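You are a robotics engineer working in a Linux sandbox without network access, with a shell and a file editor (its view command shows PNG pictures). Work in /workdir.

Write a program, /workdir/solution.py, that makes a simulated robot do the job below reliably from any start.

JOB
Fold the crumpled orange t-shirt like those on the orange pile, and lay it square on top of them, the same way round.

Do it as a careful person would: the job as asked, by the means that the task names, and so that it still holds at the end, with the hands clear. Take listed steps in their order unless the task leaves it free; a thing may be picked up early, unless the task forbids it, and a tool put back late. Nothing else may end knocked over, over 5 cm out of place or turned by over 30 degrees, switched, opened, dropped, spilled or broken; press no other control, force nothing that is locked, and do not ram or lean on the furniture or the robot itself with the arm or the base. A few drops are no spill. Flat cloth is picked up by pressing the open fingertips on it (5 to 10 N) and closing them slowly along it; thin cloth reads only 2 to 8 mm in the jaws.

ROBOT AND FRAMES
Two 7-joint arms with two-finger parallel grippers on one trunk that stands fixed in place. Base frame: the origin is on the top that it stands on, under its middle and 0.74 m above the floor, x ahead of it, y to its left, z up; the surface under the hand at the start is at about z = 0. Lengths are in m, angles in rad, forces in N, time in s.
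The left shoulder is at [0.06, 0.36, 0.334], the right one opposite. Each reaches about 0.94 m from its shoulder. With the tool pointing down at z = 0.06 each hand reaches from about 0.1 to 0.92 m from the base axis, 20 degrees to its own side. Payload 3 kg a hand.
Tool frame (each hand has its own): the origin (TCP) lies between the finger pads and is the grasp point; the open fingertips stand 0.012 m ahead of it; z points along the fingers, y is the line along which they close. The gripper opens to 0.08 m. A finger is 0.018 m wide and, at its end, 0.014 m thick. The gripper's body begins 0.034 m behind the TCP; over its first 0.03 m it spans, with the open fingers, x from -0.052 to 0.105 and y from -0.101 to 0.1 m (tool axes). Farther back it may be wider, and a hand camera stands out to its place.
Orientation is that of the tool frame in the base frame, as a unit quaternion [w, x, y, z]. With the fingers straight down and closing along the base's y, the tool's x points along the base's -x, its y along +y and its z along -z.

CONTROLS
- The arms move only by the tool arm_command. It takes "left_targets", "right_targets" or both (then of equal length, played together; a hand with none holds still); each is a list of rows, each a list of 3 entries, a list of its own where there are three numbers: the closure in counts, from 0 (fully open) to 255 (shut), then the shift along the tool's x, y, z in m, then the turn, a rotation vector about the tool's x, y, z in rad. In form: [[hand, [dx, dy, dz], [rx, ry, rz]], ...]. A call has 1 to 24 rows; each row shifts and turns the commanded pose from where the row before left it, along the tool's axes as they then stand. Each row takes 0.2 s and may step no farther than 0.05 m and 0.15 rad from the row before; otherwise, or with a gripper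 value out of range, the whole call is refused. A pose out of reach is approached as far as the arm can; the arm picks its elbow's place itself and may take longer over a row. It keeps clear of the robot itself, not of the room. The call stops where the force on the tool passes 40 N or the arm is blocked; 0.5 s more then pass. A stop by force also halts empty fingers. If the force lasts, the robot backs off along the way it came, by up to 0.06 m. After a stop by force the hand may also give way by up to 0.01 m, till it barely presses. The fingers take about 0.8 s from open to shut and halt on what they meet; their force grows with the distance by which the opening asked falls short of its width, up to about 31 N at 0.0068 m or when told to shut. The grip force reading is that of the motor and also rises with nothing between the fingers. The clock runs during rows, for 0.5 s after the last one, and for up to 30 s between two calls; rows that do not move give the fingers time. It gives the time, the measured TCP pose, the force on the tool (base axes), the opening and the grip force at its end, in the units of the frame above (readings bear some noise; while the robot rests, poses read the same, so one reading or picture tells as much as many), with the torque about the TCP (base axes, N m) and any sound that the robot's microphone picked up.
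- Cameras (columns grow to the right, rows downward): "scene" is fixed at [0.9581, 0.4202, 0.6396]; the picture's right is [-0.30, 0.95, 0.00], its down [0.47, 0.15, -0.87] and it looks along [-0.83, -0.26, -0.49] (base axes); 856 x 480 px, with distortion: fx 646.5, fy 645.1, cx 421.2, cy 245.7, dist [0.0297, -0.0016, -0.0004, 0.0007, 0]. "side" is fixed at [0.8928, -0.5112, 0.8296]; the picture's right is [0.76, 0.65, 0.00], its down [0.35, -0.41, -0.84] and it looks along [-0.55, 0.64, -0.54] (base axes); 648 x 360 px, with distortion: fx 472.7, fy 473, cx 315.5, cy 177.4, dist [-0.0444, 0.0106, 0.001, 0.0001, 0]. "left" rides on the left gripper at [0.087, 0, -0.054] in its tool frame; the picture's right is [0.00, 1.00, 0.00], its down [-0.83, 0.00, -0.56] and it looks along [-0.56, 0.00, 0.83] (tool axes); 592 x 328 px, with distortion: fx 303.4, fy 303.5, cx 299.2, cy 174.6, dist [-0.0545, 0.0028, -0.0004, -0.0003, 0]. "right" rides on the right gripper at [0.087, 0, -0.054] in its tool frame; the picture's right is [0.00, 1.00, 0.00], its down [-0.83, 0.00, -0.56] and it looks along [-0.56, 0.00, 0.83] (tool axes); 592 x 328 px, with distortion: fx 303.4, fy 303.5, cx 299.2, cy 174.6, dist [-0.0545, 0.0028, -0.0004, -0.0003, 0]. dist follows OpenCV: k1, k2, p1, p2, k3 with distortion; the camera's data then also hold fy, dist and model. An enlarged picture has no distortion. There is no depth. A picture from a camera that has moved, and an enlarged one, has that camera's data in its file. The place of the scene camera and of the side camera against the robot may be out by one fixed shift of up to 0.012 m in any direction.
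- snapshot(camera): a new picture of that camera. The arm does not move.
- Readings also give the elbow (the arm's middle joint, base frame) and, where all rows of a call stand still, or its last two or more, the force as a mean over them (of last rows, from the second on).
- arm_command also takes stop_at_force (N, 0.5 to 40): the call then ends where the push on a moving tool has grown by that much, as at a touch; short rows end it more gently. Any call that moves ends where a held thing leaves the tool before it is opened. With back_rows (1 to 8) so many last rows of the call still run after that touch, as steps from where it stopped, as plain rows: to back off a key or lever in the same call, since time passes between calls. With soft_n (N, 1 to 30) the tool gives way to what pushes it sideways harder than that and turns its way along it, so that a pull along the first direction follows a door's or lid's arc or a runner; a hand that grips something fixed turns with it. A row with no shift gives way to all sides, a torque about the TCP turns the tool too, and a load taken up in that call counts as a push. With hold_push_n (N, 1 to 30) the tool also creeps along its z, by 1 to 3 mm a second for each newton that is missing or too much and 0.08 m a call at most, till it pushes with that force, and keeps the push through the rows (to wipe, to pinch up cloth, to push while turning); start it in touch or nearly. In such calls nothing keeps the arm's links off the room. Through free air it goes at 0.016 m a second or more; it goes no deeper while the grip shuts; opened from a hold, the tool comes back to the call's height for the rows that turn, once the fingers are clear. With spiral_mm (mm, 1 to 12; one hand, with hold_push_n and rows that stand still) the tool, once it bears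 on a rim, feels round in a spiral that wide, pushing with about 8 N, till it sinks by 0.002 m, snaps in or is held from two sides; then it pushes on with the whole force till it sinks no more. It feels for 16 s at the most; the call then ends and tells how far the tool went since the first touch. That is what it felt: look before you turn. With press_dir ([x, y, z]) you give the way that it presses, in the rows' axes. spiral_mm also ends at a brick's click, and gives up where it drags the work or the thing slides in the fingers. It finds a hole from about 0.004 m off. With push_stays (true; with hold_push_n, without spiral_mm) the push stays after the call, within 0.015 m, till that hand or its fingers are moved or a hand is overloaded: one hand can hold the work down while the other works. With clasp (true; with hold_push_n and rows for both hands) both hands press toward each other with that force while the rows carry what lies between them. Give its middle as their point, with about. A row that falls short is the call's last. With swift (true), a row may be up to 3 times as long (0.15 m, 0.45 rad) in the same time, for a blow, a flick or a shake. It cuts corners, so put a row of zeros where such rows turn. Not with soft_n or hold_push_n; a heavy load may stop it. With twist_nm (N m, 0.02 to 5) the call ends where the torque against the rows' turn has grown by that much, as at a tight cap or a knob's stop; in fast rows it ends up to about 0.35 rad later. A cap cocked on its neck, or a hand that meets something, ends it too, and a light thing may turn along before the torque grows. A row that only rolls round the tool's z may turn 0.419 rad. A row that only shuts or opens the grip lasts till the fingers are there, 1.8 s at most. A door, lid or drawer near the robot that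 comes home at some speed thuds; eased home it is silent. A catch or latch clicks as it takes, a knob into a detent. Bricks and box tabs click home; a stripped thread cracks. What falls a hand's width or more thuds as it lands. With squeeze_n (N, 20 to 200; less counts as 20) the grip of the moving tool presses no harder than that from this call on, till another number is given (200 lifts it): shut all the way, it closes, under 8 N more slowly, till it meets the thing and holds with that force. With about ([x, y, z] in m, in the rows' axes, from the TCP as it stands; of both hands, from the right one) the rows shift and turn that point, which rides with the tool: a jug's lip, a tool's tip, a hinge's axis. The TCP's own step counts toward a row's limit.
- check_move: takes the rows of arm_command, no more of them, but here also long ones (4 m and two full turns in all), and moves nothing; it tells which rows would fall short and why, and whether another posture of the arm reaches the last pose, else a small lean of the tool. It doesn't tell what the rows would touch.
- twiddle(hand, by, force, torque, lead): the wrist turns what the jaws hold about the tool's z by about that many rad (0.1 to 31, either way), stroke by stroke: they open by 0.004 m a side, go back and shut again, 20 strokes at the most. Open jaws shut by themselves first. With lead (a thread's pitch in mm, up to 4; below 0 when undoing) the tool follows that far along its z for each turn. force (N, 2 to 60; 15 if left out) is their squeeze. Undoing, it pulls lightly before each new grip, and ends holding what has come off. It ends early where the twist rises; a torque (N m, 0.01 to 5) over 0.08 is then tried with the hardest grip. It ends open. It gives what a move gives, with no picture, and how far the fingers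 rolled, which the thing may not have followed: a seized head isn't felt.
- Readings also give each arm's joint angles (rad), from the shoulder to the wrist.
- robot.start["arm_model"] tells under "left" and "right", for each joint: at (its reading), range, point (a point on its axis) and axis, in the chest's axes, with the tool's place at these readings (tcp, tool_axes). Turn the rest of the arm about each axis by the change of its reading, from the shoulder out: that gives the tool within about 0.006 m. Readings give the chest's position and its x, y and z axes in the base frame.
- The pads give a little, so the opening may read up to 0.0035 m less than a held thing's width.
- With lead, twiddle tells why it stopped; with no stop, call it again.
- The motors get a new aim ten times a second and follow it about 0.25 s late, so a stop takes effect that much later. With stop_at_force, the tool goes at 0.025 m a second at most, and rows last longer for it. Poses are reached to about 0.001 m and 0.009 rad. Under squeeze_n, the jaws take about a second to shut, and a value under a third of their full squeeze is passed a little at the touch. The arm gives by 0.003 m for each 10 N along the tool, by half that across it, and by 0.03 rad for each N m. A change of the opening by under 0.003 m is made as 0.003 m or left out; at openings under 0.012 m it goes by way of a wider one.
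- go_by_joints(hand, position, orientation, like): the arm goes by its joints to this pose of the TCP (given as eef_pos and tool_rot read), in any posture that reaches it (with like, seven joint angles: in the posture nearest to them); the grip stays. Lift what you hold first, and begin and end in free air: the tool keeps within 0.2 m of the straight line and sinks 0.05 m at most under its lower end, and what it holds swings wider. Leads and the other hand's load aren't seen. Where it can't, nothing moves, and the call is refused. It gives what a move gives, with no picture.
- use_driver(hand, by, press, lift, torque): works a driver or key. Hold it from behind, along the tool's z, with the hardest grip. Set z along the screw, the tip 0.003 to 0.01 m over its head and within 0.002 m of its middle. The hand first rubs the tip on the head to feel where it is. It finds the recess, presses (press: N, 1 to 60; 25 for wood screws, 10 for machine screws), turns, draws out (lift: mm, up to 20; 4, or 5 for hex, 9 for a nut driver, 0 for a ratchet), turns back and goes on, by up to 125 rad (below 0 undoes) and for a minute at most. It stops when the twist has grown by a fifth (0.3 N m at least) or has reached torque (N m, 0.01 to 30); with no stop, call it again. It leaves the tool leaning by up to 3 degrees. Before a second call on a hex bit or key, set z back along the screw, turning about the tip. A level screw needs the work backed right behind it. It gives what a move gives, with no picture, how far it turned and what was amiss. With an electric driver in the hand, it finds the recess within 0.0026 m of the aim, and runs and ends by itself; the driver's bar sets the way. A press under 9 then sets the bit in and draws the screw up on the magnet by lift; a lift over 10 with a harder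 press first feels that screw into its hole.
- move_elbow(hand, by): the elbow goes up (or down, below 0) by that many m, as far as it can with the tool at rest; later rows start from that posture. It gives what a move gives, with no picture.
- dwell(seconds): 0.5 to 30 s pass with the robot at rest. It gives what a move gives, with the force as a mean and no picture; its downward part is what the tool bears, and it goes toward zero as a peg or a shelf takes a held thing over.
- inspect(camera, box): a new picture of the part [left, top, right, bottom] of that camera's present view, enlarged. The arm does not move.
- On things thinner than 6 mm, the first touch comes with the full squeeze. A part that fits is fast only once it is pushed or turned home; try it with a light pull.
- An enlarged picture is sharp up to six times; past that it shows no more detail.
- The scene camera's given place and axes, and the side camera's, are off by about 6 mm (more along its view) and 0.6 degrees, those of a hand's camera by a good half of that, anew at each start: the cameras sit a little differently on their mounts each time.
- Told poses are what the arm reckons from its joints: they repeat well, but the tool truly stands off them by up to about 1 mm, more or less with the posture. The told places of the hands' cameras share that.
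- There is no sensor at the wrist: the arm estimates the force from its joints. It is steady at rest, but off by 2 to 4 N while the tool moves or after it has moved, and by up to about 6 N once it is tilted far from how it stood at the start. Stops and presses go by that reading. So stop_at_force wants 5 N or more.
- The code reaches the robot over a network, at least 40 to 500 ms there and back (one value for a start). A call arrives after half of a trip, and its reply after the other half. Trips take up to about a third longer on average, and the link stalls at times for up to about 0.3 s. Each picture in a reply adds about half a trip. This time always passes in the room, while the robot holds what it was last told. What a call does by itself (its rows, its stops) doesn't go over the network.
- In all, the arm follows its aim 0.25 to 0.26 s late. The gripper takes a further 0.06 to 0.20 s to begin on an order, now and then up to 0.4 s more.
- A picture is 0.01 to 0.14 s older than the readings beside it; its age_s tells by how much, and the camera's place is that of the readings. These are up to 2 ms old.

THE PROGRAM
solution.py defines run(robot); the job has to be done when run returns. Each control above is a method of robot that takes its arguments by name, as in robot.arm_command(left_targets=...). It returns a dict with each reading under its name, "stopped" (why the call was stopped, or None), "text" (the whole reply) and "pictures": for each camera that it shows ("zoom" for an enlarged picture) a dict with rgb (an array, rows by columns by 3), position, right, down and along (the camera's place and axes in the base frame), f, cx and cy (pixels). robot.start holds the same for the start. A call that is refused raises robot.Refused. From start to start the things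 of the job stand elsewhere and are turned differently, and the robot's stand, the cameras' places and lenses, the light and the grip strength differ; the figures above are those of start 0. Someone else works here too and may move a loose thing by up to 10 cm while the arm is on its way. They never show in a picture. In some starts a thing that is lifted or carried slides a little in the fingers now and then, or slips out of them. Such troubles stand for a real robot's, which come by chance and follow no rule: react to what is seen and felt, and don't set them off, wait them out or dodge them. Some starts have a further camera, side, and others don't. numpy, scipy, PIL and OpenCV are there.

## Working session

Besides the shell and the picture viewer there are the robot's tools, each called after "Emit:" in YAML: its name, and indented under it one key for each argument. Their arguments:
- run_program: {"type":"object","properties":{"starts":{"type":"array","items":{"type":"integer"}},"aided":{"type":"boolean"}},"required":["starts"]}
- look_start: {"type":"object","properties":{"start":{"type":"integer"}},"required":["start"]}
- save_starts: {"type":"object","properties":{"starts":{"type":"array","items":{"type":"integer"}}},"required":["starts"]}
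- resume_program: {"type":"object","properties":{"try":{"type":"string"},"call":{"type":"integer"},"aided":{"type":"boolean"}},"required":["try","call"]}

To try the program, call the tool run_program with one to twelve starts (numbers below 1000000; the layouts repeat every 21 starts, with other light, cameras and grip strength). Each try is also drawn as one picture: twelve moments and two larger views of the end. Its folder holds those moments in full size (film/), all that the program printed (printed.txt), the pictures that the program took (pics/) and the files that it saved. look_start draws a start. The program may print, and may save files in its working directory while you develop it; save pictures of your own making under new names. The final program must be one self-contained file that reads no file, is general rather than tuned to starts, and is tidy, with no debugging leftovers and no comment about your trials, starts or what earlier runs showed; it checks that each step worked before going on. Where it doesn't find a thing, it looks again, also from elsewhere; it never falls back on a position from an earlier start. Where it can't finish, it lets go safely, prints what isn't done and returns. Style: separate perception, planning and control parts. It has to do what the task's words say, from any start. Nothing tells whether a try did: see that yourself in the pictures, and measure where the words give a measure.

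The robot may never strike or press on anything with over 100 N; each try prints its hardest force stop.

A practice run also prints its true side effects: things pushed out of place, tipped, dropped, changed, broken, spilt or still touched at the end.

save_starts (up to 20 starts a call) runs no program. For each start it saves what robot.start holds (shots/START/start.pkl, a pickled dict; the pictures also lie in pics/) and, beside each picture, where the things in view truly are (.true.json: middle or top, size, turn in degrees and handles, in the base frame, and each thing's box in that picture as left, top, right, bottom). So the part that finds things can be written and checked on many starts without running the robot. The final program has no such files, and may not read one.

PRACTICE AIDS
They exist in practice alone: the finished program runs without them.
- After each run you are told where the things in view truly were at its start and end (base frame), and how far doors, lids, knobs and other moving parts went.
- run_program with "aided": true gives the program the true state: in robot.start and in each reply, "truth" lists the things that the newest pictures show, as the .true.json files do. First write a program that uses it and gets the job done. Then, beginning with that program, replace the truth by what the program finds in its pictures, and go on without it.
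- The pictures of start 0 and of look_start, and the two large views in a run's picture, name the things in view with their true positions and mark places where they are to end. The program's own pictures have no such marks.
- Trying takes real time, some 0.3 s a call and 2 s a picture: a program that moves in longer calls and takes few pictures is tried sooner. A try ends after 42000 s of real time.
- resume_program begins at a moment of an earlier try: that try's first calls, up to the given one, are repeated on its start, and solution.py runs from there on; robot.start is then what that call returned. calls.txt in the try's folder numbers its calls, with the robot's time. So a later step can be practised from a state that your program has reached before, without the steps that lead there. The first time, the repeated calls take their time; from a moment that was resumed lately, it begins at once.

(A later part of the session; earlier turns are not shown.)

```bash
cd /workdir; grep -v -E "^        |_send" local/3/log.txt | head -60; echo; cat local/3/printed.txt | head -30
```

```text
>> survey t=0.0
   fit ok cost 0.0 worst [0.0, 0.0, 0.0, 0.0, 0.0, 0.0] at leg 0.5 cpu 0.2
   fit ok cost 0.0 worst [0.0, 0.0, 0.0, 0.0, 0.0, 0.0] at leg 1.0 cpu 0.1
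   fit ok cost 0.0 worst [0.0, 0.0, 0.0, 0.0, 0.0, 0.0] at leg 0.5 cpu 0.2
>> survey t=9.6
   fit ok cost 0.0 worst [0.0, 0.0, 0.0, 0.0, 0.0, 0.0] at leg 1.0 cpu 0.1
   fit ok cost 0.0 worst [0.0, 0.0, 0.0, 0.0, 0.0, 0.0] at leg 1.0 cpu 0.1
   fit ok cost 0.0 worst [0.0, 0.0, 0.0, 0.0, 0.0, 0.0] at leg 0.5 cpu 0.1
>> survey t=20.2
   fit ok cost 0.0 worst [0.0, 0.0, 0.0, 0.0, 0.0, 0.0] at leg 1.0 cpu 0.1
   fit ok cost 0.0 worst [0.0, 0.0, 0.0, 0.0, 0.0, 0.0] at leg 1.0 cpu 0.1
   fit ok cost 0.0 worst [0.0, 0.0, 0.0, 0.0, 0.0, 0.0] at leg 0.5 cpu 0.1
>> survey t=30.8
   fit ok cost 0.0 worst [0.0, 0.0, 0.0, 0.0, 0.0, 0.0] at leg 1.0 cpu 0.1
   fit ok cost 0.0 worst [0.0, 0.0, 0.0, 0.0, 0.0, 0.0] at leg 1.0 cpu 0.1
   fit ok cost 0.0 worst [0.0, 0.0, 0.0, 0.0, 0.0, 0.0] at leg 0.5 cpu 0.2
>> survey t=41.9
   fit ok cost 0.0 worst [0.0, 0.0, 0.0, 0.0, 0.0, 0.0] at leg 1.0 cpu 0.1
   fit ok cost 0.0 worst [0.0, 0.0, 0.0, 0.0, 0.0, 0.0] at leg 1.0 cpu 0.1
   fit ok cost 0.0 worst [0.0, 0.0, 0.0, 0.0, 0.0, 0.0] at leg 0.5 cpu 0.1
>> survey t=52.5
   fit ok cost 0.0 worst [0.0, 0.0, 0.0, 0.0, 0.0, 0.0] at leg 1.0 cpu 0.1
   fit ok cost 0.0 worst [0.0, 0.0, 0.0, 0.0, 0.0, 0.0] at leg 1.0 cpu 0.1
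   fit ok cost 0.0 worst [0.0, 0.0, 0.0, 0.0, 0.0, 0.0] at leg 0.5 cpu 0.2
>> survey t=63.4
   fit ok cost 0.0 worst [0.0, 0.0, 0.0, 0.0, 0.0, 0.0] at leg 1.0 cpu 0.1
   fit ok cost 0.0 worst [0.0, 0.0, 0.0, 0.0, 0.0, 0.0] at leg 1.0 cpu 0.1
   fit ok cost 0.0 worst [0.0, 0.0, 0.0, 0.0, 0.0, 0.0] at leg 0.5 cpu 0.2
>> survey t=74.6
   fit ok cost 0.0 worst [0.0, 0.0, 0.0, 0.0, 0.0, 0.0] at leg 1.0 cpu 0.1
   fit ok cost 0.0 worst [0.0, 0.0, 0.0, 0.0, 0.0, 0.0] at leg 1.0 cpu 0.0
   fit ok cost 0.0 worst [0.0, 0.0, 0.0, 0.0, 0.0, 0.0] at leg 0.5 cpu 0.1
>> survey t=85.2
   fit ok cost 0.0 worst [0.0, 0.0, 0.0, 0.0, 0.0, 0.0] at leg 1.0 cpu 0.1
   fit ok cost 0.0 worst [0.0, 0.0, 0.0, 0.0, 0.0, 0.0] at leg 1.0 cpu 0.1
   fit ok cost 0.0 worst [0.0, 0.0, 0.0, 0.0, 0.0, 0.0] at leg 0.5 cpu 0.1
>> survey t=97.5
   fit ok cost 0.0 worst [0.0, 0.0, 0.0, 0.0, 0.0, 0.0] at leg 1.0 cpu 0.1
   fit ok cost 0.0 worst [0.0, 0.0, 0.0, 0.0, 0.0, 0.0] at leg 1.0 cpu 0.1
   fit ok cost 0.0 worst [0.0, 0.0, 0.0, 0.0, 0.0, 0.0] at leg 0.5 cpu 0.1
>> survey t=111.6
   fit ok cost 0.0 worst [0.0, 0.0, 0.0, 0.0, 0.0, 0.0] at leg 1.0 cpu 0.1
   fit ok cost 0.0 worst [0.0, 0.0, 0.0, 0.0, 0.0, 0.0] at leg 1.0 cpu 0.1
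   fit ok cost 0.0 worst [0.0, 0.0, 0.0, 0.0, 0.0, 0.0] at leg 0.5 cpu 0.2
>> survey t=126.2
   fit ok cost 0.0 worst [0.0, 0.0, 0.0, 0.0, 0.0, 0.0] at leg 1.0 cpu 0.1
   fit ok cost 0.0 worst [0.0, 0.0, 0.0, 0.0, 0.0, 0.0] at leg 1.0 cpu 0.1
   fit ok cost 0.0 worst [0.0, 0.0, 0.0, 0.0, 0.0, 0.0] at leg 0.5 cpu 0.1
>> survey t=140.7
   fit ok cost 0.0 worst [0.0, 0.0, 0.0, 0.0, 0.0, 0.0] at leg 1.0 cpu 0.1
   fit ok cost 0.0 worst [0.0, 0.0, 0.0, 0.0, 0.0, 0.0] at leg 1.0 cpu 0.1
   fit ok cost 0.0 worst [0.0, 0.0, 0.0, 0.0, 0.0, 0.0] at leg 0.5 cpu 0.1
>> survey t=155.4
   fit ok cost 0.0 worst [0.0, 0.0, 0.0, 0.0, 0.0, 0.0] at leg 1.0 cpu 0.1
   fit ok cost 0.0 worst [0.0, 0.0, 0.0, 0.0, 0.0, 0.0] at leg 1.0 cpu 0.0
   fit ok cost 0.0 worst [0.0, 0.0, 0.0, 0.0, 0.0, 0.0] at leg 0.5 cpu 0.1
>> survey t=169.5
   fit ok cost 0.0 worst [0.0, 0.0, 0.0, 0.0, 0.0, 0.0] at leg 1.0 cpu 0.0
   fit ok cost 0.0 worst [0.0, 0.0, 0.0, 0.0, 0.0, 0.0] at leg 1.0 cpu 0.0
   fit ok cost 0.0 worst [0.0, 0.0, 0.0, 0.0, 0.0, 0.0] at leg 0.5 cpu 0.1

Trying again: the pile is not to be seen
Trying again: the pile is not to be seen
Trying again: the pile is not to be seen
Trying again: the pile is not to be seen
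Trying again: the pile is not to be seen
Trying again: the pile is not to be seen
Trying again: the pile is not to be seen
Trying again: the pile is not to be seen
Trying again: the pile is not to be seen
Trying again: the pile is not to be seen
Trying again: the pile is not to be seen
Trying again: the pile is not to be seen
Trying again: the pile is not to be seen
Trying again: the pile is not to be seen
Trying again: the pile is not to be seen
Trying again: the pile is not to be seen
Trying again: the pile is not to be seen
Trying again: the pile is not to be seen
Trying again: the pile is not to be seen
Trying again: the pile is not to be seen
Trying again: the pile is not to be seen
Trying again: the pile is not to be seen
Trying again: the pile is not to be seen
Trying again: the pile is not to be seen
Trying again: the pile is not to be seen
Trying again: the pile is not to be seen
Trying again: the pile is not to be seen
^^^^^^^^^
  File "/workdir/dev/mock.py", line 205, in go_by_joints
    json.dumps([position,orientation,like]); s.begin(); h=s.H[hand]; R=Rot.from_quat(np.roll(orientation,-1)).as_matrix(); p=np.array(position)
```

```bash
cd /workdir; wc -l src/*; cat src/a_head.py src/b_percept.py
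```

```text
   78 src/a_head.py
  321 src/b_percept.py
  587 src/c_plan.py
  112 src/d_control.py
  269 src/e_job.py
 1367 total
"""Fold a crumpled t-shirt like those on its pile and lay it on top of them.

The shirt is hung up until two far corners are in the hands, then laid down again and again
by a pair of its corners until it lies flat and face up. Both its sides are tucked under. The
strip is lifted by its middle, so that it hangs double, and laid on the pile with the collar on top.

Parts: perception (pictures to outlines), planning (outlines to routes of the hands),
control (routes to robot calls) and the job, which looks after every step.
"""
import functools
from dataclasses import dataclass, field

import cv2
import numpy as np
from scipy import ndimage
from scipy.spatial.transform import Rotation

SIDES = ('left', 'right')
SIGN = {'left': 1.0, 'right': -1.0}
AHEAD = np.array([1.0, 0.0])
LEFTWARD = np.array([0.0, 1.0])

# Half of the shirt's pattern: across from its middle and up from its hem, in m.
PATTERN = {'hem': (0.175, 0.0), 'armpit': (0.175, 0.275), 'cuff': (0.214, 0.263),
           'sleeve': (0.268, 0.353), 'shoulder': (0.160, 0.428), 'neck': (0.056, 0.475),
           'neckline': (0.025, 0.456)}
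LENGTH = PATTERN['neck'][1]
PRINT_CENTRE = np.array([0.0, 0.297])
PRINT_RADIUS = 0.043
PRINT_AREA = 0.0046


def unit(vector):
    return vector / max(np.linalg.norm(vector), 1e-9)


def heading(vector):
    return np.arctan2(vector[1], vector[0])


def direction(angle):
    return np.stack([np.cos(angle), np.sin(angle)], -1)


def turned(points, angle):
    """Points of the plane, turned about the origin."""
    cos, sin = np.cos(angle), np.sin(angle)
    x, y = points[..., 0], points[..., 1]
    return np.stack([cos * x - sin * y, sin * x + cos * y], -1)


def wrapped(angle):
    return (angle + np.pi) % (2 * np.pi) - np.pi


def minimise(residuals, starts, probe, rounds):
    """Damped least squares from many starts at once. Gives the results and their costs.

    residuals maps (..., n) to (..., m); probe holds a small step for each of the n unknowns.
    """
    best, count = np.array(starts, float), len(probe)
    offsets = np.vstack([np.zeros(count), np.diag(probe)])
    for _ in range(rounds):
        values = residuals(best[:, None] + offsets)
        slope = values[:, 1:] - values[:, :1]
        curvature, gradient = slope @ slope.swapaxes(1, 2), slope @ values[:, 0, :, None]
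        ridge = curvature.trace(axis1=1, axis2=2)[:, None, None] / count * np.eye(count)
        steps = [-share * np.linalg.solve(curvature + damping * ridge + 1e-12 * np.eye(count),
                                          gradient)[..., 0] * probe
                 for damping, share in ((1e-5, 1.0), (1e-5, 0.4), (0.01, 1.0), (0.3, 1.0))]
        trials = best[:, None] + np.stack([np.zeros_like(best)] + steps, 1)
        costs = (residuals(trials) ** 2).sum(-1)
        best = trials[np.arange(len(best)), costs.argmin(1)]
        if (costs.min(1) > 0.98 * costs[:, 0]).all():
            break
    return best, costs.min(1)


# ======================================================================== perception

CELL = 0.002
TABLE_ORIGIN = np.array([0.07, -0.75])
TABLE_CELLS = np.moveaxis(np.indices((400, 790)), 0, -1) * CELL + TABLE_ORIGIN
CLOTH_HEIGHT = 0.005
PILE_HEIGHT = 0.04


def signed_distance(mask):
    """Distance of each cell from the mask's edge in m, below zero inside."""
    mask = mask.astype(np.uint8)
    inside, outside = (cv2.distanceTransform(m, cv2.DIST_L2, 5) for m in (mask, 1 - mask))
    return (np.minimum(outside, 1e3) - np.minimum(inside, 1e3) + mask - 0.5) * CELL


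def pieces(mask, least):
    """The connected parts of a mask with at least so many square metres, largest first."""
    labels, _ = ndimage.label(mask)
    areas = np.bincount(labels.ravel())[1:] * CELL ** 2
    return [labels == 1 + index for index in np.argsort(-areas) if areas[index] >= least]


class Region:
    """A connected area of a level plane, given as a mask of cells."""

    def __init__(self, mask, origin=TABLE_ORIGIN):
        self.mask, self.origin = mask, origin
        self.points = np.argwhere(mask) * CELL + origin
        self.area = len(self.points) * CELL ** 2
        self.centre = self.points.mean(0)
        contours = cv2.findContours(mask.astype(np.uint8), cv2.RETR_EXTERNAL, cv2.CHAIN_APPROX_NONE)[0]
        self.outline = max(contours, key=len)[:, 0, ::-1] * CELL + origin
        self._distance = signed_distance(mask)

    def distance(self, points):
        cells = np.moveaxis((np.asarray(points) - self.origin) / CELL, -1, 0)
        flat = ndimage.map_coordinates(self._distance, cells.reshape(2, -1), order=1, mode='nearest')
        return flat.reshape(cells.shape[1:])

    def samples(self, count):
        return self.outline[np.linspace(0, len(self.outline), count, endpoint=False).astype(int)]

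    def inward(self, point, radius=0.04):
        """The way into the area from a point of its outline."""
        near = self.points[np.linalg.norm(self.points - point, axis=1) < radius]
        return unit(near.mean(0) - point)

    def farthest(self, way):
        """The point of the outline that lies farthest along a way."""
        reach = self.outline @ way
        end = self.outline[reach > reach.max() - 0.006]
        return end[np.linalg.norm(end - end.mean(0), axis=1).argmin()]

    def reach(self, point, way, band):
        """How far the area reaches from a point along a way, as a mean over a band so wide to either side."""
        along, across = turned(self.points - point, -heading(way)).T
        lanes = [abs(across - lane) < CELL for lane in np.linspace(-band, band, 7)]
        return np.median([along[lane].max(initial=0.0) for lane in lanes])

    def bluntness(self):
        """For each point of the outline: 1 on a straight edge, 0.5 at a square corner."""
        size = round(0.025 / CELL)
        disc = cv2.getStructuringElement(cv2.MORPH_ELLIPSE, (2 * size + 1, 2 * size + 1))
        filled = cv2.filter2D(self.mask.astype(np.float32), -1, disc / disc.sum())
        return 2 * filled[tuple(np.round((self.outline - self.origin) / CELL).astype(int).T)]

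    def corner_near(self, point, spread):
        """The corner of the outline that best matches an expected one, and its bluntness."""
        best = np.argmin(self.bluntness + 0.2 * (np.linalg.norm(self.outline - point, axis=1) / spread) ** 2)
        return self.outline[best], self.bluntness[best]

    def tip(self, way):
        """A sharp corner far along a way, and a merit for being both."""
        merits = (self.outline - self.centre) @ way - 0.12 * self.bluntness
        return self.outline[merits.argmax()], merits.max()


def pattern_region():
    half = np.array(list(PATTERN.values()))
    origin = np.array([-0.6, -0.4])
    polygon = (np.vstack([half, half[::-1] * [-1, 1]]) - origin) / CELL
    mask = np.zeros((600, 640), np.uint8)
    cv2.fillPoly(mask, [np.round(polygon[:, ::-1]).astype(np.int32)], 1)
    return Region(mask > 0, origin)


SHIRT = pattern_region()


def project(picture, points):
    """Pixels of points of the base frame; those behind or far beside the camera lie outside."""
    offset = points - picture['position']
    depth = np.maximum(offset @ picture['along'], 1e-6)
    plane = np.stack([offset @ picture['right'], offset @ picture['down']], -1) / depth[..., None]
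    radius2 = (plane ** 2).sum(-1, keepdims=True)
    k1, k2 = picture['dist'][:2]
    pixels = picture['f'] * plane * (1 + k1 * radius2 + k2 * radius2 ** 2) + [picture['cx'], picture['cy']]
    return np.where(radius2 < 2.0, pixels, -1e3).astype(np.float32)


def classify(picture):
    """Masks of a hand camera's picture: orange, the print's teal, the table's grey, and clear of the fingers."""
    rgb = cv2.GaussianBlur(picture['rgb'], (0, 0), 0.7) + 2.0
    pale = (rgb.min(-1) > 0.6 * rgb.max(-1)) & (rgb.max(-1) > 50)
    rgb /= np.median(rgb[pale], axis=0) if pale.any() else 160.0
    red, green, blue = np.moveaxis(rgb, -1, 0)
    orange = (red > 1.42 * green) & (red > 1.9 * blue) & (green > 1.3 * blue) & (red > 0.22)
    teal = (blue > 1.2 * red) & (green > 1.15 * red) & (abs(blue / green - 1.08) < 0.16) & (green > 0.2)
    grey = (rgb.min(-1) > 0.85 * rgb.max(-1)) & (green > 0.4)
    rows, columns = np.indices(orange.shape)
    fingers = ((rows - picture['cy'] > 0.30 * picture['f'])
               & (abs(columns - picture['cx']) > 0.26 * picture['f']))
    return np.dstack([orange, teal, grey, ~fingers]).astype(np.float32)


class View:
    """What the hand cameras see of the table, drawn onto level planes."""
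    ORANGE, TEAL, GREY, CLEAR = range(4)

    def __init__(self, pictures):
        self.cameras = [(picture, classify(picture)) for picture in pictures]

    def plane(self, height, colours):
        """Masks of some colours at a height. An edge lies midway between the cameras' edges."""
        points = np.dstack([TABLE_CELLS, np.full(TABLE_CELLS.shape[:2], height)])
        votes = 0.0
        for picture, masks in self.cameras:
            drawn = cv2.remap(masks, project(picture, points), None, cv2.INTER_LINEAR) > 0.5
            trust = np.clip(-signed_distance(drawn[..., self.CLEAR]), 0, 0.03)
            votes += trust * np.clip([signed_distance(drawn[..., colour]) for colour in colours], -0.015, 0.015)
        return votes < 0

    def table(self):
        top = self.plane(0.0, (self.ORANGE, self.GREY)).any(0)
        top = ndimage.binary_opening(ndimage.binary_closing(top, iterations=4), iterations=8)
        return Region(ndimage.binary_fill_holes(pieces(top, least=0)[0]))

    def garments(self, height):
        """The orange things at a height, largest first, each with the teal points of its print."""
        orange, teal = self.plane(height, (self.ORANGE, self.TEAL))
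        found = []
        for mask in pieces(ndimage.binary_opening(orange), least=0.006):
            hull = cv2.convexHull(np.argwhere(mask)[:, ::-1].astype(np.int32))
            inside = cv2.fillConvexPoly(np.zeros(mask.shape, np.uint8), hull, 1) > 0
            printed = ndimage.binary_opening(teal & inside)
            mask = ndimage.binary_fill_holes(mask | inside & (signed_distance(printed) < 0.03))
            found.append((Region(mask), TABLE_CELLS[printed & (printed.sum() * CELL ** 2 > 0.0003)]))
        return found


@dataclass
class Box:
    """A rectangle of the plane: its middle, the heading of its length, its length and width."""
    centre: np.ndarray
    angle: float
    size: np.ndarray

    @classmethod
    def around(cls, points, angle, trim=0.0):
        """The rectangle at a heading round points; trim is the share that may stick out at each edge."""
        low, high = np.quantile(turned(points, -angle), [trim, 1 - trim], axis=0)
        return cls(turned((low + high) / 2, angle), angle, (high - low) / (1 - 2 * trim))

    def point(self, along, across):
        return self.centre + turned(np.array([along, across]), self.angle)

    def distance(self, points):
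        excess = abs(turned(points - self.centre, -self.angle)) - self.size / 2
        return np.linalg.norm(np.maximum(excess, 0), axis=-1) + np.minimum(excess.max(-1), 0)


def square_heading(points, near):
    """The heading, within 45 degrees of a given one, of the smallest rectangle round points."""
    angle = np.radians(cv2.minAreaRect(points.astype(np.float32))[2])
    return near + wrapped(4 * (angle - near)) / 4


def find_pile(view):
    """The pile's top, headed from the collar to the fold, and the middle of its print; or None."""
    footprint = np.any([region.mask for region, _ in view.garments(CLOTH_HEIGHT)], axis=0)
    for region, teal in view.garments(PILE_HEIGHT):
        points = TABLE_CELLS[region.mask & footprint]
        if len(teal) * CELL ** 2 < 0.001 or len(points) * CELL ** 2 < 0.03:
            continue
        box = Box.around(points, square_heading(points, heading(teal.mean(0) - points.mean(0))))
        if (abs(box.size - [LENGTH / 2, 0.22]) < 0.045).all() and region.area > 0.8 * box.size.prod():
            return box, teal.mean(0)
    return None


def misplacement(view, pile, pile_print):
    """How far a shirt on the pile sticks out over an edge, and how far its print is off the pile's."""
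    for region, teal in view.garments(PILE_HEIGHT + 0.015):
        if region.distance(pile.centre) < 0 and len(teal) * CELL ** 2 > 0.4 * PRINT_AREA:
            box = Box.around(region.points, pile.angle, trim=0.002)
            overhang = abs(turned(box.centre - pile.centre, -pile.angle)) + (box.size - pile.size) / 2
            return overhang.max(), abs(turned(teal.mean(0) - pile_print, -pile.angle)).max()
    return np.inf, np.inf


def find_shirt(view, pile):
    """The cloth that lies beside the pile and the teal points of its print; or None."""
    beside = pile.distance(TABLE_CELLS) > 0.03
    found = []
    for region, teal in view.garments(CLOTH_HEIGHT):
        if pile.distance(region.points).min() > 0:
            found.append((region, teal))
        else:
            found += [(Region(mask), teal[pile.distance(teal) > 0.03])
                      for mask in pieces(region.mask & beside, least=0.004)]
    return max(found, key=lambda item: item[0].area, default=None)


def unpack(lie):
    """A lie is the pattern's pose (x, y, turn), the line along which a part is turned over (angle,
    offset), and how that part lies off its mirror image (loss into the crease, slip along it, twist).
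    """
    x, y, turn, angle, offset, loss, slip, twist = np.moveaxis(lie[..., None], -2, 0)
    normal = direction(angle)
    pivot = SHIRT.centre + normal * (offset - normal @ SHIRT.centre)[..., None]
    return np.stack([x, y], -1), turn, angle, pivot, np.stack([loss, slip], -1), twist


def creased(lie, points):
    """Where points of the pattern lie on the table."""
    origin, turn, angle, pivot, shift, twist = unpack(lie)
    lower = turned(points - pivot, -angle)
    upper = np.minimum(turned(lower - shift, twist) * [-1, 1], [0, np.inf])
    return origin + turned(pivot + turned(np.where(lower[..., :1] > 0, upper, lower), angle), turn)


def layers(lie, points):
    """The points of the pattern's plane in both layers at points of the table, and how far past the crease."""
    origin, turn, angle, pivot, shift, twist = unpack(lie)
    lower = turned(points - origin, -turn)
    local = turned(lower - pivot, -angle)
    return lower, pivot + turned(turned(local * [-1, 1], -twist) + shift, angle), local[..., 0]


def outline_errors(lie, region, count=110):
    """How far the seen outline is from the lie's, and how far the lie's sticks out of the seen one."""
    lower, upper, beyond = layers(lie, region.samples(count))
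    seen = np.maximum(np.minimum(SHIRT.distance(lower), SHIRT.distance(upper)), beyond)
    return np.concatenate([seen, np.maximum(region.distance(creased(lie, SHIRT.samples(count))), 0)], -1)


def fit_lie(region, teal, creases):
    """The lie that best explains an outline and its print, from creases given as (angle, offset)."""
    def residuals(lie):
        errors = outline_errors(lie, region) / 0.006
        parts = [errors / (1 + errors ** 2) ** 0.25, (lie[..., 5:] - [0.03, 0, 0]) / [0.03, 0.02, 0.08],
                 np.minimum(lie[..., 5:6], 0) / 0.002]
        if len(teal):
            off = np.linalg.norm(creased(lie, PRINT_CENTRE[None]) - teal.mean(0), axis=-1)
            parts.append(np.maximum(off - leeway, 0) / 0.005)
        return np.concatenate(parts, -1)

    leeway = 0.01 + PRINT_RADIUS * max(1 - len(teal) * CELL ** 2 / PRINT_AREA, 0)
    starts = np.array([(0, 0, turn, *crease, 0.04, 0, 0) for crease in creases
                       for turn in np.arange(24) * np.pi / 12])
    starts[:, :2] = region.samples(60).mean(0) - creased(starts, SHIRT.samples(60)).mean(1)
    starts = starts[np.argsort((residuals(starts) ** 2).sum(-1))[:64]]
    lies, costs = minimise(residuals, starts, np.array([1, 1, 4, 4, 1, 1, 1, 4]) * 1e-3, rounds=16)
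    return lies[costs.argmin()]


@dataclass
class Corner:
    """A corner of the shirt: where it is, the way into the cloth, and the doubt (0 and up) that it can be taken."""
    point: np.ndarray
    inward: np.ndarray
    doubt: float


class Shirt:
    """The shirt as it lies: its pattern fitted to its outline, open or with one crease."""
    NO_CREASE = [(0.0, 1.0)]
    CREASES = [(angle, SHIRT.centre @ direction(angle) + offset)
               for angle in np.linspace(0, np.pi, 13) for offset in np.arange(-0.18, 0.2, 0.04)]

    def __init__(self, region, teal):
        self.region = region
        self.lie = fit_lie(region, teal, self.NO_CREASE)
        self.open = self._misfit() < 0.016
        if not self.open:
            self.lie = fit_lie(region, teal, self.CREASES)
        self.misfit = self._misfit()
        turned_over = PRINT_CENTRE @ direction(self.lie[3]) > self.lie[4] + self.lie[5] / 2
        self.left = 1 if (len(teal) > 0) != turned_over else -1     # the pattern's side on the wearer's left

    def _misfit(self):
        return abs(outline_errors(self.lie, self.region)).mean()

    def point(self, across, up):
        return creased(self.lie, np.array([[across, up]]))[0]

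    @property
    def up(self):
        return unit(self.point(0, 0.1) - self.point(0, 0))

    def unevenness(self):
        """How far the outline is off the pattern's along the hem and the neck, and half of that elsewhere."""
        samples = SHIRT.samples(200)
        weights = np.where(abs(samples[:, 0]) < 0.12, 1.0, 0.4)
        return (weights * abs(self.region.distance(creased(self.lie, samples)))).max()

    def _mixed(self, points):
        """Whether two distant parts of the pattern lie on each other at or next to these points."""
        lower, upper, _ = layers(self.lie, points)
        return ((np.maximum(SHIRT.distance(lower), SHIRT.distance(upper)) < 0.005)
                & (np.linalg.norm(lower - upper, axis=-1) > 0.11))

    def corner(self, name, sign):
        expected = self.point(*(np.array(PATTERN[name]) * [sign, 1]))
        point, blunt = self.region.corner_near(expected, spread=0.035)
        inward = self.region.inward(point)
        under_fingers = point + turned(inward * 0.025, np.array([-0.5, 0.0, 0.5]))
        doubt = (np.linalg.norm(point - expected) / 0.035) ** 2 + (max(blunt - 0.55, 0) / 0.15) ** 2
        return Corner(point, inward, doubt + 8 * self._mixed(np.vstack([expected, under_fingers])).sum())
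```

```bash
cd /workdir; sed -n 1,300p src/c_plan.py
```

```text
# ======================================================================== planning

DOWN = np.diag([-1.0, 1.0, -1.0])
OPEN = 0.08
FIXED, PRESSING, LOOSE = (0, 0, 0), (0.35, 0.2, 0.03), (1.0, 0.6, 0.6)
HOLDING, CARRYING = (0.3, 0.3, 0.3), (0.3, 0.5, 0.6)


def attitude(yaw, lean):
    """Tool axes for fingers that point down, turned by yaw and then tipped toward lean (x, y in rad)."""
    zero = np.zeros_like(yaw)
    tip = Rotation.from_rotvec(np.stack([lean[..., 1], -lean[..., 0], zero], -1).reshape(-1, 3))
    turn = Rotation.from_rotvec(np.stack([zero, zero, yaw], -1).reshape(-1, 3))
    return (tip * turn).as_matrix().reshape(np.shape(yaw) + (3, 3)) @ DOWN


def at(point, height):
    return np.array([point[0], point[1], height])


class Key:
    """A wanted pose on a hand's route: x, y, z, yaw and lean.

    Yaw, pitch and roll may give by about their slack where the arms need it, x and y by their play.
    The yaw of a key with a grasp counts from the yaw of that grasp, so that the cloth isn't wrung.
    """

    def __init__(self, position, yaw=0.0, lean=(0.0, 0.0), slack=LOOSE, grasp=None, play=0.0):
        self.wanted = np.array([*position, yaw, *lean], float)
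        self.slack = np.array([play, play, 0, *slack], float)
        self.parent, self.inherited = grasp, np.array([0, 0, 0, 1, 0, 0])

    @property
    def position(self):
        return self.wanted[:3]

    def moved_to(self, position, yaw=0.0, lean=(0.0, 0.0), slack=FIXED, play=0.0):
        """A key at another place, whose whole attitude counts from this one's."""
        key = Key(position, yaw, lean, slack, self, play)
        key.inherited = np.array([0, 0, 0, 1, 1, 1])
        return key

    def above(self, height, slack=FIXED):
        return self.moved_to(self.position + [0, 0, height], slack=slack)


class Detour(Key):
    """The middle of a stretch through free air, which may lie off the straight way."""

    def __init__(self):
        super().__init__((0, 0, 0))
        self.slack[:3] = 0.08


@dataclass
class Leg:
    """A straight stretch of a route. Hands without a key stay; ease starts and ends it gently."""
    stage: str
    keys: dict
    speed: float = 0.45
    opening: float = None
    ease: bool = False
    poses: dict = None


@dataclass
class Route:
    """Legs, one after the other. Where it is reversible, the jaws may take the cloth either way round."""
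    legs: list = field(default_factory=list)
    reversible: bool = True
    cost: float = 0.0

    def add(self, *arguments, **options):
        self.legs.append(Leg(*arguments, **options))

    def travel(self, stage, keys, opening):
        self.add(stage, {side: Detour() for side in keys}, speed=0.6, opening=opening)
        self.add(stage, keys, speed=0.6)

    def last(self, side):
        return [leg.keys[side] for leg in self.legs if side in leg.keys][-1]

    def stage(self, *names):
        return [leg for leg in self.legs if leg.stage in names]

    def narrow(self, by):
        """Brings the hands closer while they lay the cloth down and let go."""
        for leg in self.stage('lay', 'leave'):
            step = np.pad(unit((leg.poses['left'] - leg.poses['right'])[:2]) * by / 2, (0, 4))
            leg.poses = {side: pose - SIGN[side] * step for side, pose in leg.poses.items()}


class ArmModel:
    """Both arms: follows tool paths by least joint motion and tells where they would run into trouble."""
    HAND_BALLS = np.array([[0, 0, -0.25, 0.05], [0, 0, -0.185, 0.05], [0, 0, -0.12, 0.05],
                           *[[0, y, -0.066, 0.036] for y in (-0.072, -0.024, 0.024, 0.072)],
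                           [0.05, 0, -0.07, 0.022], [0.088, 0, -0.056, 0.022], [-0.036, 0, -0.08, 0.02],
                           [0, -0.03, -0.01, 0.02], [0, 0.03, -0.01, 0.02]])
    HAND_CORNERS = np.array([*[[x, y, -0.034] for x in (-0.025, 0.025) for y in (-0.101, 0, 0.101)],
                             [0.105, 0, -0.04], [-0.052, 0, -0.045]])
    MAST_BALLS = np.array([[-0.12 * z, 0, z] for z in np.arange(0.05, 0.8, 0.07)])
    ARM_RADII = np.array([0.095, 0.075] + [0.065] * 5 + [0.06] * 7)
    GAP = 0.035
    LENGTH = 0.7                            # from the shoulder to the wrist, nearly stretched
    WRIST = np.array([-0.088, 0.21])        # outward and up from the TCP, with the fingers down

    def __init__(self, start):
        def part(name):
            return np.array([start['arm_model'][side][name] for side in SIDES], float)

        chest, axes = np.array(start['chest position']), np.array(start['chest axes'])
        points = chest + np.concatenate([part('point'), part('tcp')[:, None]], 1) @ axes
        self.shoulders, self.links = points[:, 0], np.diff(points, axis=1)
        self.rest, self.axes = part('at'), part('axis') @ axes
        self.tool = (part('tool_axes') @ axes).swapaxes(1, 2)
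        self.cross = np.cross(np.eye(3), self.axes[..., None, :])
        self.low, self.high = part('range')[..., 0] + 0.14, part('range')[..., 1] - 0.12
        self.low[:, 3], self.low[:, 5] = 0.62, -0.1     # an arm stays bent and its wrist unflipped
        self.low[:, 6], self.high[:, 6] = self.low[:, 6] + 0.15, self.high[:, 6] - 0.15

    def easy_yaw(self, side, position):
        """The yaw in the middle of the wrist's range."""
        return heading(position - self.shoulders[SIDES.index(side)]) - SIGN[side] * np.pi / 4

    def lacking_lean(self, side, pose):
        """The lean to add to a pose, away from the shoulder, that brings the wrist within the arm's length."""
        offset = pose[:3] - self.shoulders[SIDES.index(side)]
        outward, tilts = unit(offset[:2]), np.linspace(-0.8, 1.3, 43)
        wrists = [np.linalg.norm(offset[:2]), offset[2]] + turned(self.WRIST, tilts)
        least = tilts[np.maximum(np.linalg.norm(wrists, axis=1), self.LENGTH).argmin()]
        return outward * max(least - pose[4:] @ outward, 0)

    def pose_of(self, side, position, axes, joints):
        """A measured pose as position, yaw and lean; the last joint tells how far the wrist is wound."""
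        lean = unit(axes[:2, 2]) * np.arccos(np.clip(-axes[2, 2], -1, 1))
        yaw = heading((attitude(0.0, lean) @ DOWN).T @ -axes[:, 0])
        wound = self.easy_yaw(side, position) + SIGN[side] * (joints[6] - (self.low + self.high)[0, 6] / 2)
        return np.array([*position, wound + wrapped(yaw - wound), *lean])

    def plain_posture(self, side, position, joints):
        """Joint angles like the given ones, but with the elbow straight above the arm's line."""
        bearing = -SIGN[side] * heading(position - self.shoulders[SIDES.index(side)])
        return [bearing, joints[1], 0.0, joints[3], 0.0, joints[5], bearing]

    def _forward(self, joints):
        """The joints' places and then the TCP, the joints' axes, and the tool's axes."""
        angle = (joints - self.rest)[..., None, None]
        frames = np.eye(3) + np.sin(angle) * self.cross + (1 - np.cos(angle)) * (self.cross @ self.cross)
        for index in range(1, 7):
            frames[..., index, :, :] = frames[..., index - 1, :, :] @ frames[..., index, :, :]
        links = np.einsum('...ij,...j->...i', frames, self.links)
        points = self.shoulders[:, None] + np.cumsum(np.insert(links, 0, 0, axis=-2), -2)
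        return points, np.einsum('...ij,...j->...i', frames, self.axes), frames[..., -1, :, :] @ self.tool

    def _track(self, joints, positions, tools):
        """The joint angles along paths given as (path, time, hand, ...)."""
        joints, history = np.broadcast_to(joints, (len(positions), 2, 7)), []
        for position, tool in zip(positions.swapaxes(0, 1), tools.swapaxes(0, 1)):
            for _ in range(2):
                points, axes, now = self._forward(joints)
                error = np.concatenate([position - points[..., -1, :], np.cross(now, tool, axis=-2).sum(-1) / 2], -1)
                jacobian = np.concatenate([np.cross(axes, points[..., -1:, :] - points[..., :-1, :]), axes], -1)
                square = jacobian.swapaxes(-1, -2) @ jacobian + 6e-4 * np.eye(6)
                joints = joints + (jacobian @ np.linalg.solve(square, error[..., None]))[..., 0].clip(-0.5, 0.5)
            history.append(joints)
        return np.stack(history, 1)

    def _balls(self, points, axes):
        """Centres of the balls that cover each arm from its base to its wrist."""
        shoulder, upper, elbow, wrist = (points[..., index, :] for index in (0, 2, 3, 5))
        balls = [shoulder * [1, 1, 0.15], shoulder * [1, 1, 0.6]]
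        balls += [shoulder + side * 0.055 * axes[..., 1, :] for side in (-1, 1)]
        balls += [shoulder + share * (upper - shoulder) for share in (0.35, 0.7, 1)]
        balls += [elbow + side * 0.05 * axes[..., 3, :] for side in (-1, 1)]
        balls += [elbow + share * (wrist - elbow) for share in (0.25, 0.5, 0.75)]
        balls += [wrist + side * 0.03 * axes[..., 5, :] for side in (-1, 1)]
        return np.stack(balls, -2)

    def troubles(self, joints, poses, pile):
        """For paths (path, time, hand, pose): by how much each kind of margin is missed, 1 being little."""
        def excess(amounts):
            return np.linalg.norm(np.maximum(amounts, 0).reshape(poses.shape[:2] + (-1,)), axis=-1)

        def crowding(first, second, reach):
            squares = ((first ** 2).sum(-1)[..., None] + (second ** 2).sum(-1)[..., None, :]
                       - 2 * first @ second.swapaxes(-1, -2))
            return excess(reach + self.GAP - np.sqrt(np.maximum(squares, 0)))

        positions, tools = poses[..., :3], attitude(poses[..., 3], poses[..., 4:])
        joints = self._track(joints, positions, tools)
        points, axes, _ = self._forward(joints)
        hand, corners = (positions[..., None, :] + local[:, :3] @ tools.swapaxes(-1, -2)
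                         for local in (self.HAND_BALLS, self.HAND_CORNERS))
        arm, hand_radii = self._balls(points, axes), self.HAND_BALLS[:, 3]
        whole, radii = np.concatenate([arm, hand], -2), np.append(self.ARM_RADII, hand_radii)
        kinds = [excess(np.maximum(self.low - joints, joints - self.high)) / 0.03,
                 excess(np.linalg.norm(points[..., -1, :] - positions, axis=-1) - 0.006) / 0.004,
                 crowding(whole[:, :, 0], whole[:, :, 1], radii[:, None] + radii) / 0.005,
                 crowding(hand, arm[..., :7, :], hand_radii[:, None] + self.ARM_RADII[:7] - 0.01) / 0.005,
                 crowding(whole, self.MAST_BALLS, radii[:, None] + 0.04) / 0.005,
                 excess(0.015 - corners[..., 2]) / 0.003]
        if pile is not None:
            above = corners[..., 2] - PILE_HEIGHT
            kinds.append(excess(0.015 - np.maximum(pile.distance(corners[..., :2]), above)) / 0.003)
            # Past the pile the room is unknown: nothing goes there low down or beside the shoulder.
            past = whole[..., 1] + radii - max(pile.centre[1] + 0.17, self.shoulders[0, 1] + 0.14)
            unknown = np.maximum(0.12 - (whole[..., 2] - radii), 0.08 - (whole[..., 0] - radii))
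            kinds.append(excess(np.minimum(past, unknown)) / 0.01)
        return np.stack(kinds, -1)


class RouteFitter:
    """Bends a route's keys so that both arms can follow it, clear of everything."""

    def __init__(self, model, route, poses, joints, pile):
        self.model, self.route, self.joints, self.pile = model, route, joints, pile
        self.keys, self.sides = [Key(pose[:3], pose[3], pose[4:], FIXED) for pose in poses], list(SIDES)
        self.index = [[0, 1]]
        for leg in route.legs:
            self.index.append([self._enter(side, leg.keys[side]) if side in leg.keys else before
                               for side, before in zip(SIDES, self.index[-1])])
        self.wanted = np.array([key.wanted for key in self.keys])
        self.slack = np.array([key.slack for key in self.keys])
        self.free = self.slack > 0
        self.starts = np.unique([self._first_guess(dict(zip(SIDES, flips)))
                                 for flips in ((0, 0), (0, 1), (1, 0), (1, 1))], axis=0)
        steps = abs(np.diff(self._corners(self._poses(self.starts)[1]), axis=1))
        needed = np.maximum(np.linalg.norm(steps[..., :3], axis=-1) / 0.11, steps[..., 3] / 0.55).max((0, 2))
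        self.times = np.concatenate([leg + np.arange(1, count + 1) / count
                                     for leg, count in enumerate(np.ceil(needed + 1e-6))])
        # Hands that start inside a margin may take the first legs to leave it.
        inside = model.troubles(joints, np.array(poses)[None, None], pile)[0]
        self.allowance = inside * np.clip(2 - self.times, 0, 1)[:, None]

    def _enter(self, side, key):
        if key not in self.keys:
            if key.parent:
                self._enter(side, key.parent)
            self.keys.append(key)
            self.sides.append(side)
        return self.keys.index(key)

    def _first_guess(self, flips):
        """The jaws can close either way round: the way that is easier for the wrist, or the other.

        Far from its shoulder a hand has to lean.
        """
        bends = np.zeros_like(self.wanted)
        for index, (key, side) in enumerate(zip(self.keys, self.sides)):
            if key.slack[3] and not key.parent and not isinstance(key, Detour):
                off = self.model.easy_yaw(side, key.position) - key.wanted[3]
                rest = wrapped(2 * off) / 2 if self.route.reversible else wrapped(off)
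                flip = flips[side] and self.route.reversible and any(other.parent is key for other in self.keys)
                bends[index, 3] = off - rest + flip * np.pi * np.sign(rest)
            if key.slack[4] and not isinstance(key, Detour):
                bends[index, 4:] = self.model.lacking_lean(side, self._poses(bends[self.free][None])[1][0, index])
        return bends[self.free]

    def _poses(self, unknowns):
        bends = np.zeros((len(unknowns),) + self.wanted.shape)
        bends[:, self.free] = unknowns
        poses = self.wanted + bends
        for index, key in enumerate(self.keys):
            if key.parent:
                poses[:, index] += key.inherited * poses[:, self.keys.index(key.parent)]
        return bends, poses

    def _corners(self, poses):
        """Both hands' poses at the start and at the end of each leg."""
        corners = poses[:, self.index]
        for leg, row in enumerate(self.index):
            for hand, index in enumerate(row):
                if isinstance(self.keys[index], Detour):
                    corners[:, leg, hand] += (corners[:, leg - 1, hand] + corners[:, leg + 1, hand]) / 2
        return corners

    def _troubles(self, poses):
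        corners, leg = self._corners(poses), np.ceil(self.times - 1e-9).astype(int)
        share = (leg - self.times)[:, None, None]
        paths = corners[:, leg] * (1 - share) + corners[:, leg - 1] * share
        return np.maximum(self.model.troubles(self.joints, paths, self.pile) - self.allowance, 0)

    def _residuals(self, unknowns):
        bends, poses = self._poses(unknowns.reshape(-1, unknowns.shape[-1]))
        bends[..., 3] = wrapped(2 * bends[..., 3]) / 2
        bends[..., 4:] = turned(bends[..., 4:], -poses[..., 3])
        values = np.hstack([bends[:, self.free] / self.slack[self.free], self._troubles(poses).reshape(len(poses), -1)])
        return values.reshape(unknowns.shape[:-1] + (-1,))

    def fit(self):
        """Sets the poses of the route's legs. Gives the route, or None if the arms can't follow it."""
        probe = np.tile([0.002] * 3 + [0.01] * 3, (len(self.keys), 1))[self.free]
        starts = self.starts[np.argsort((self._residuals(self.starts) ** 2).sum(-1))]
        results = []
        for start in starts[:3]:
            bends, cost = minimise(self._residuals, start[None], probe, rounds=10)
            results.append((cost[0], self._poses(bends)[1]))
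            if cost[0] < 6:
                break
        self.route.cost, poses = min(results, key=lambda result: result[0])
```

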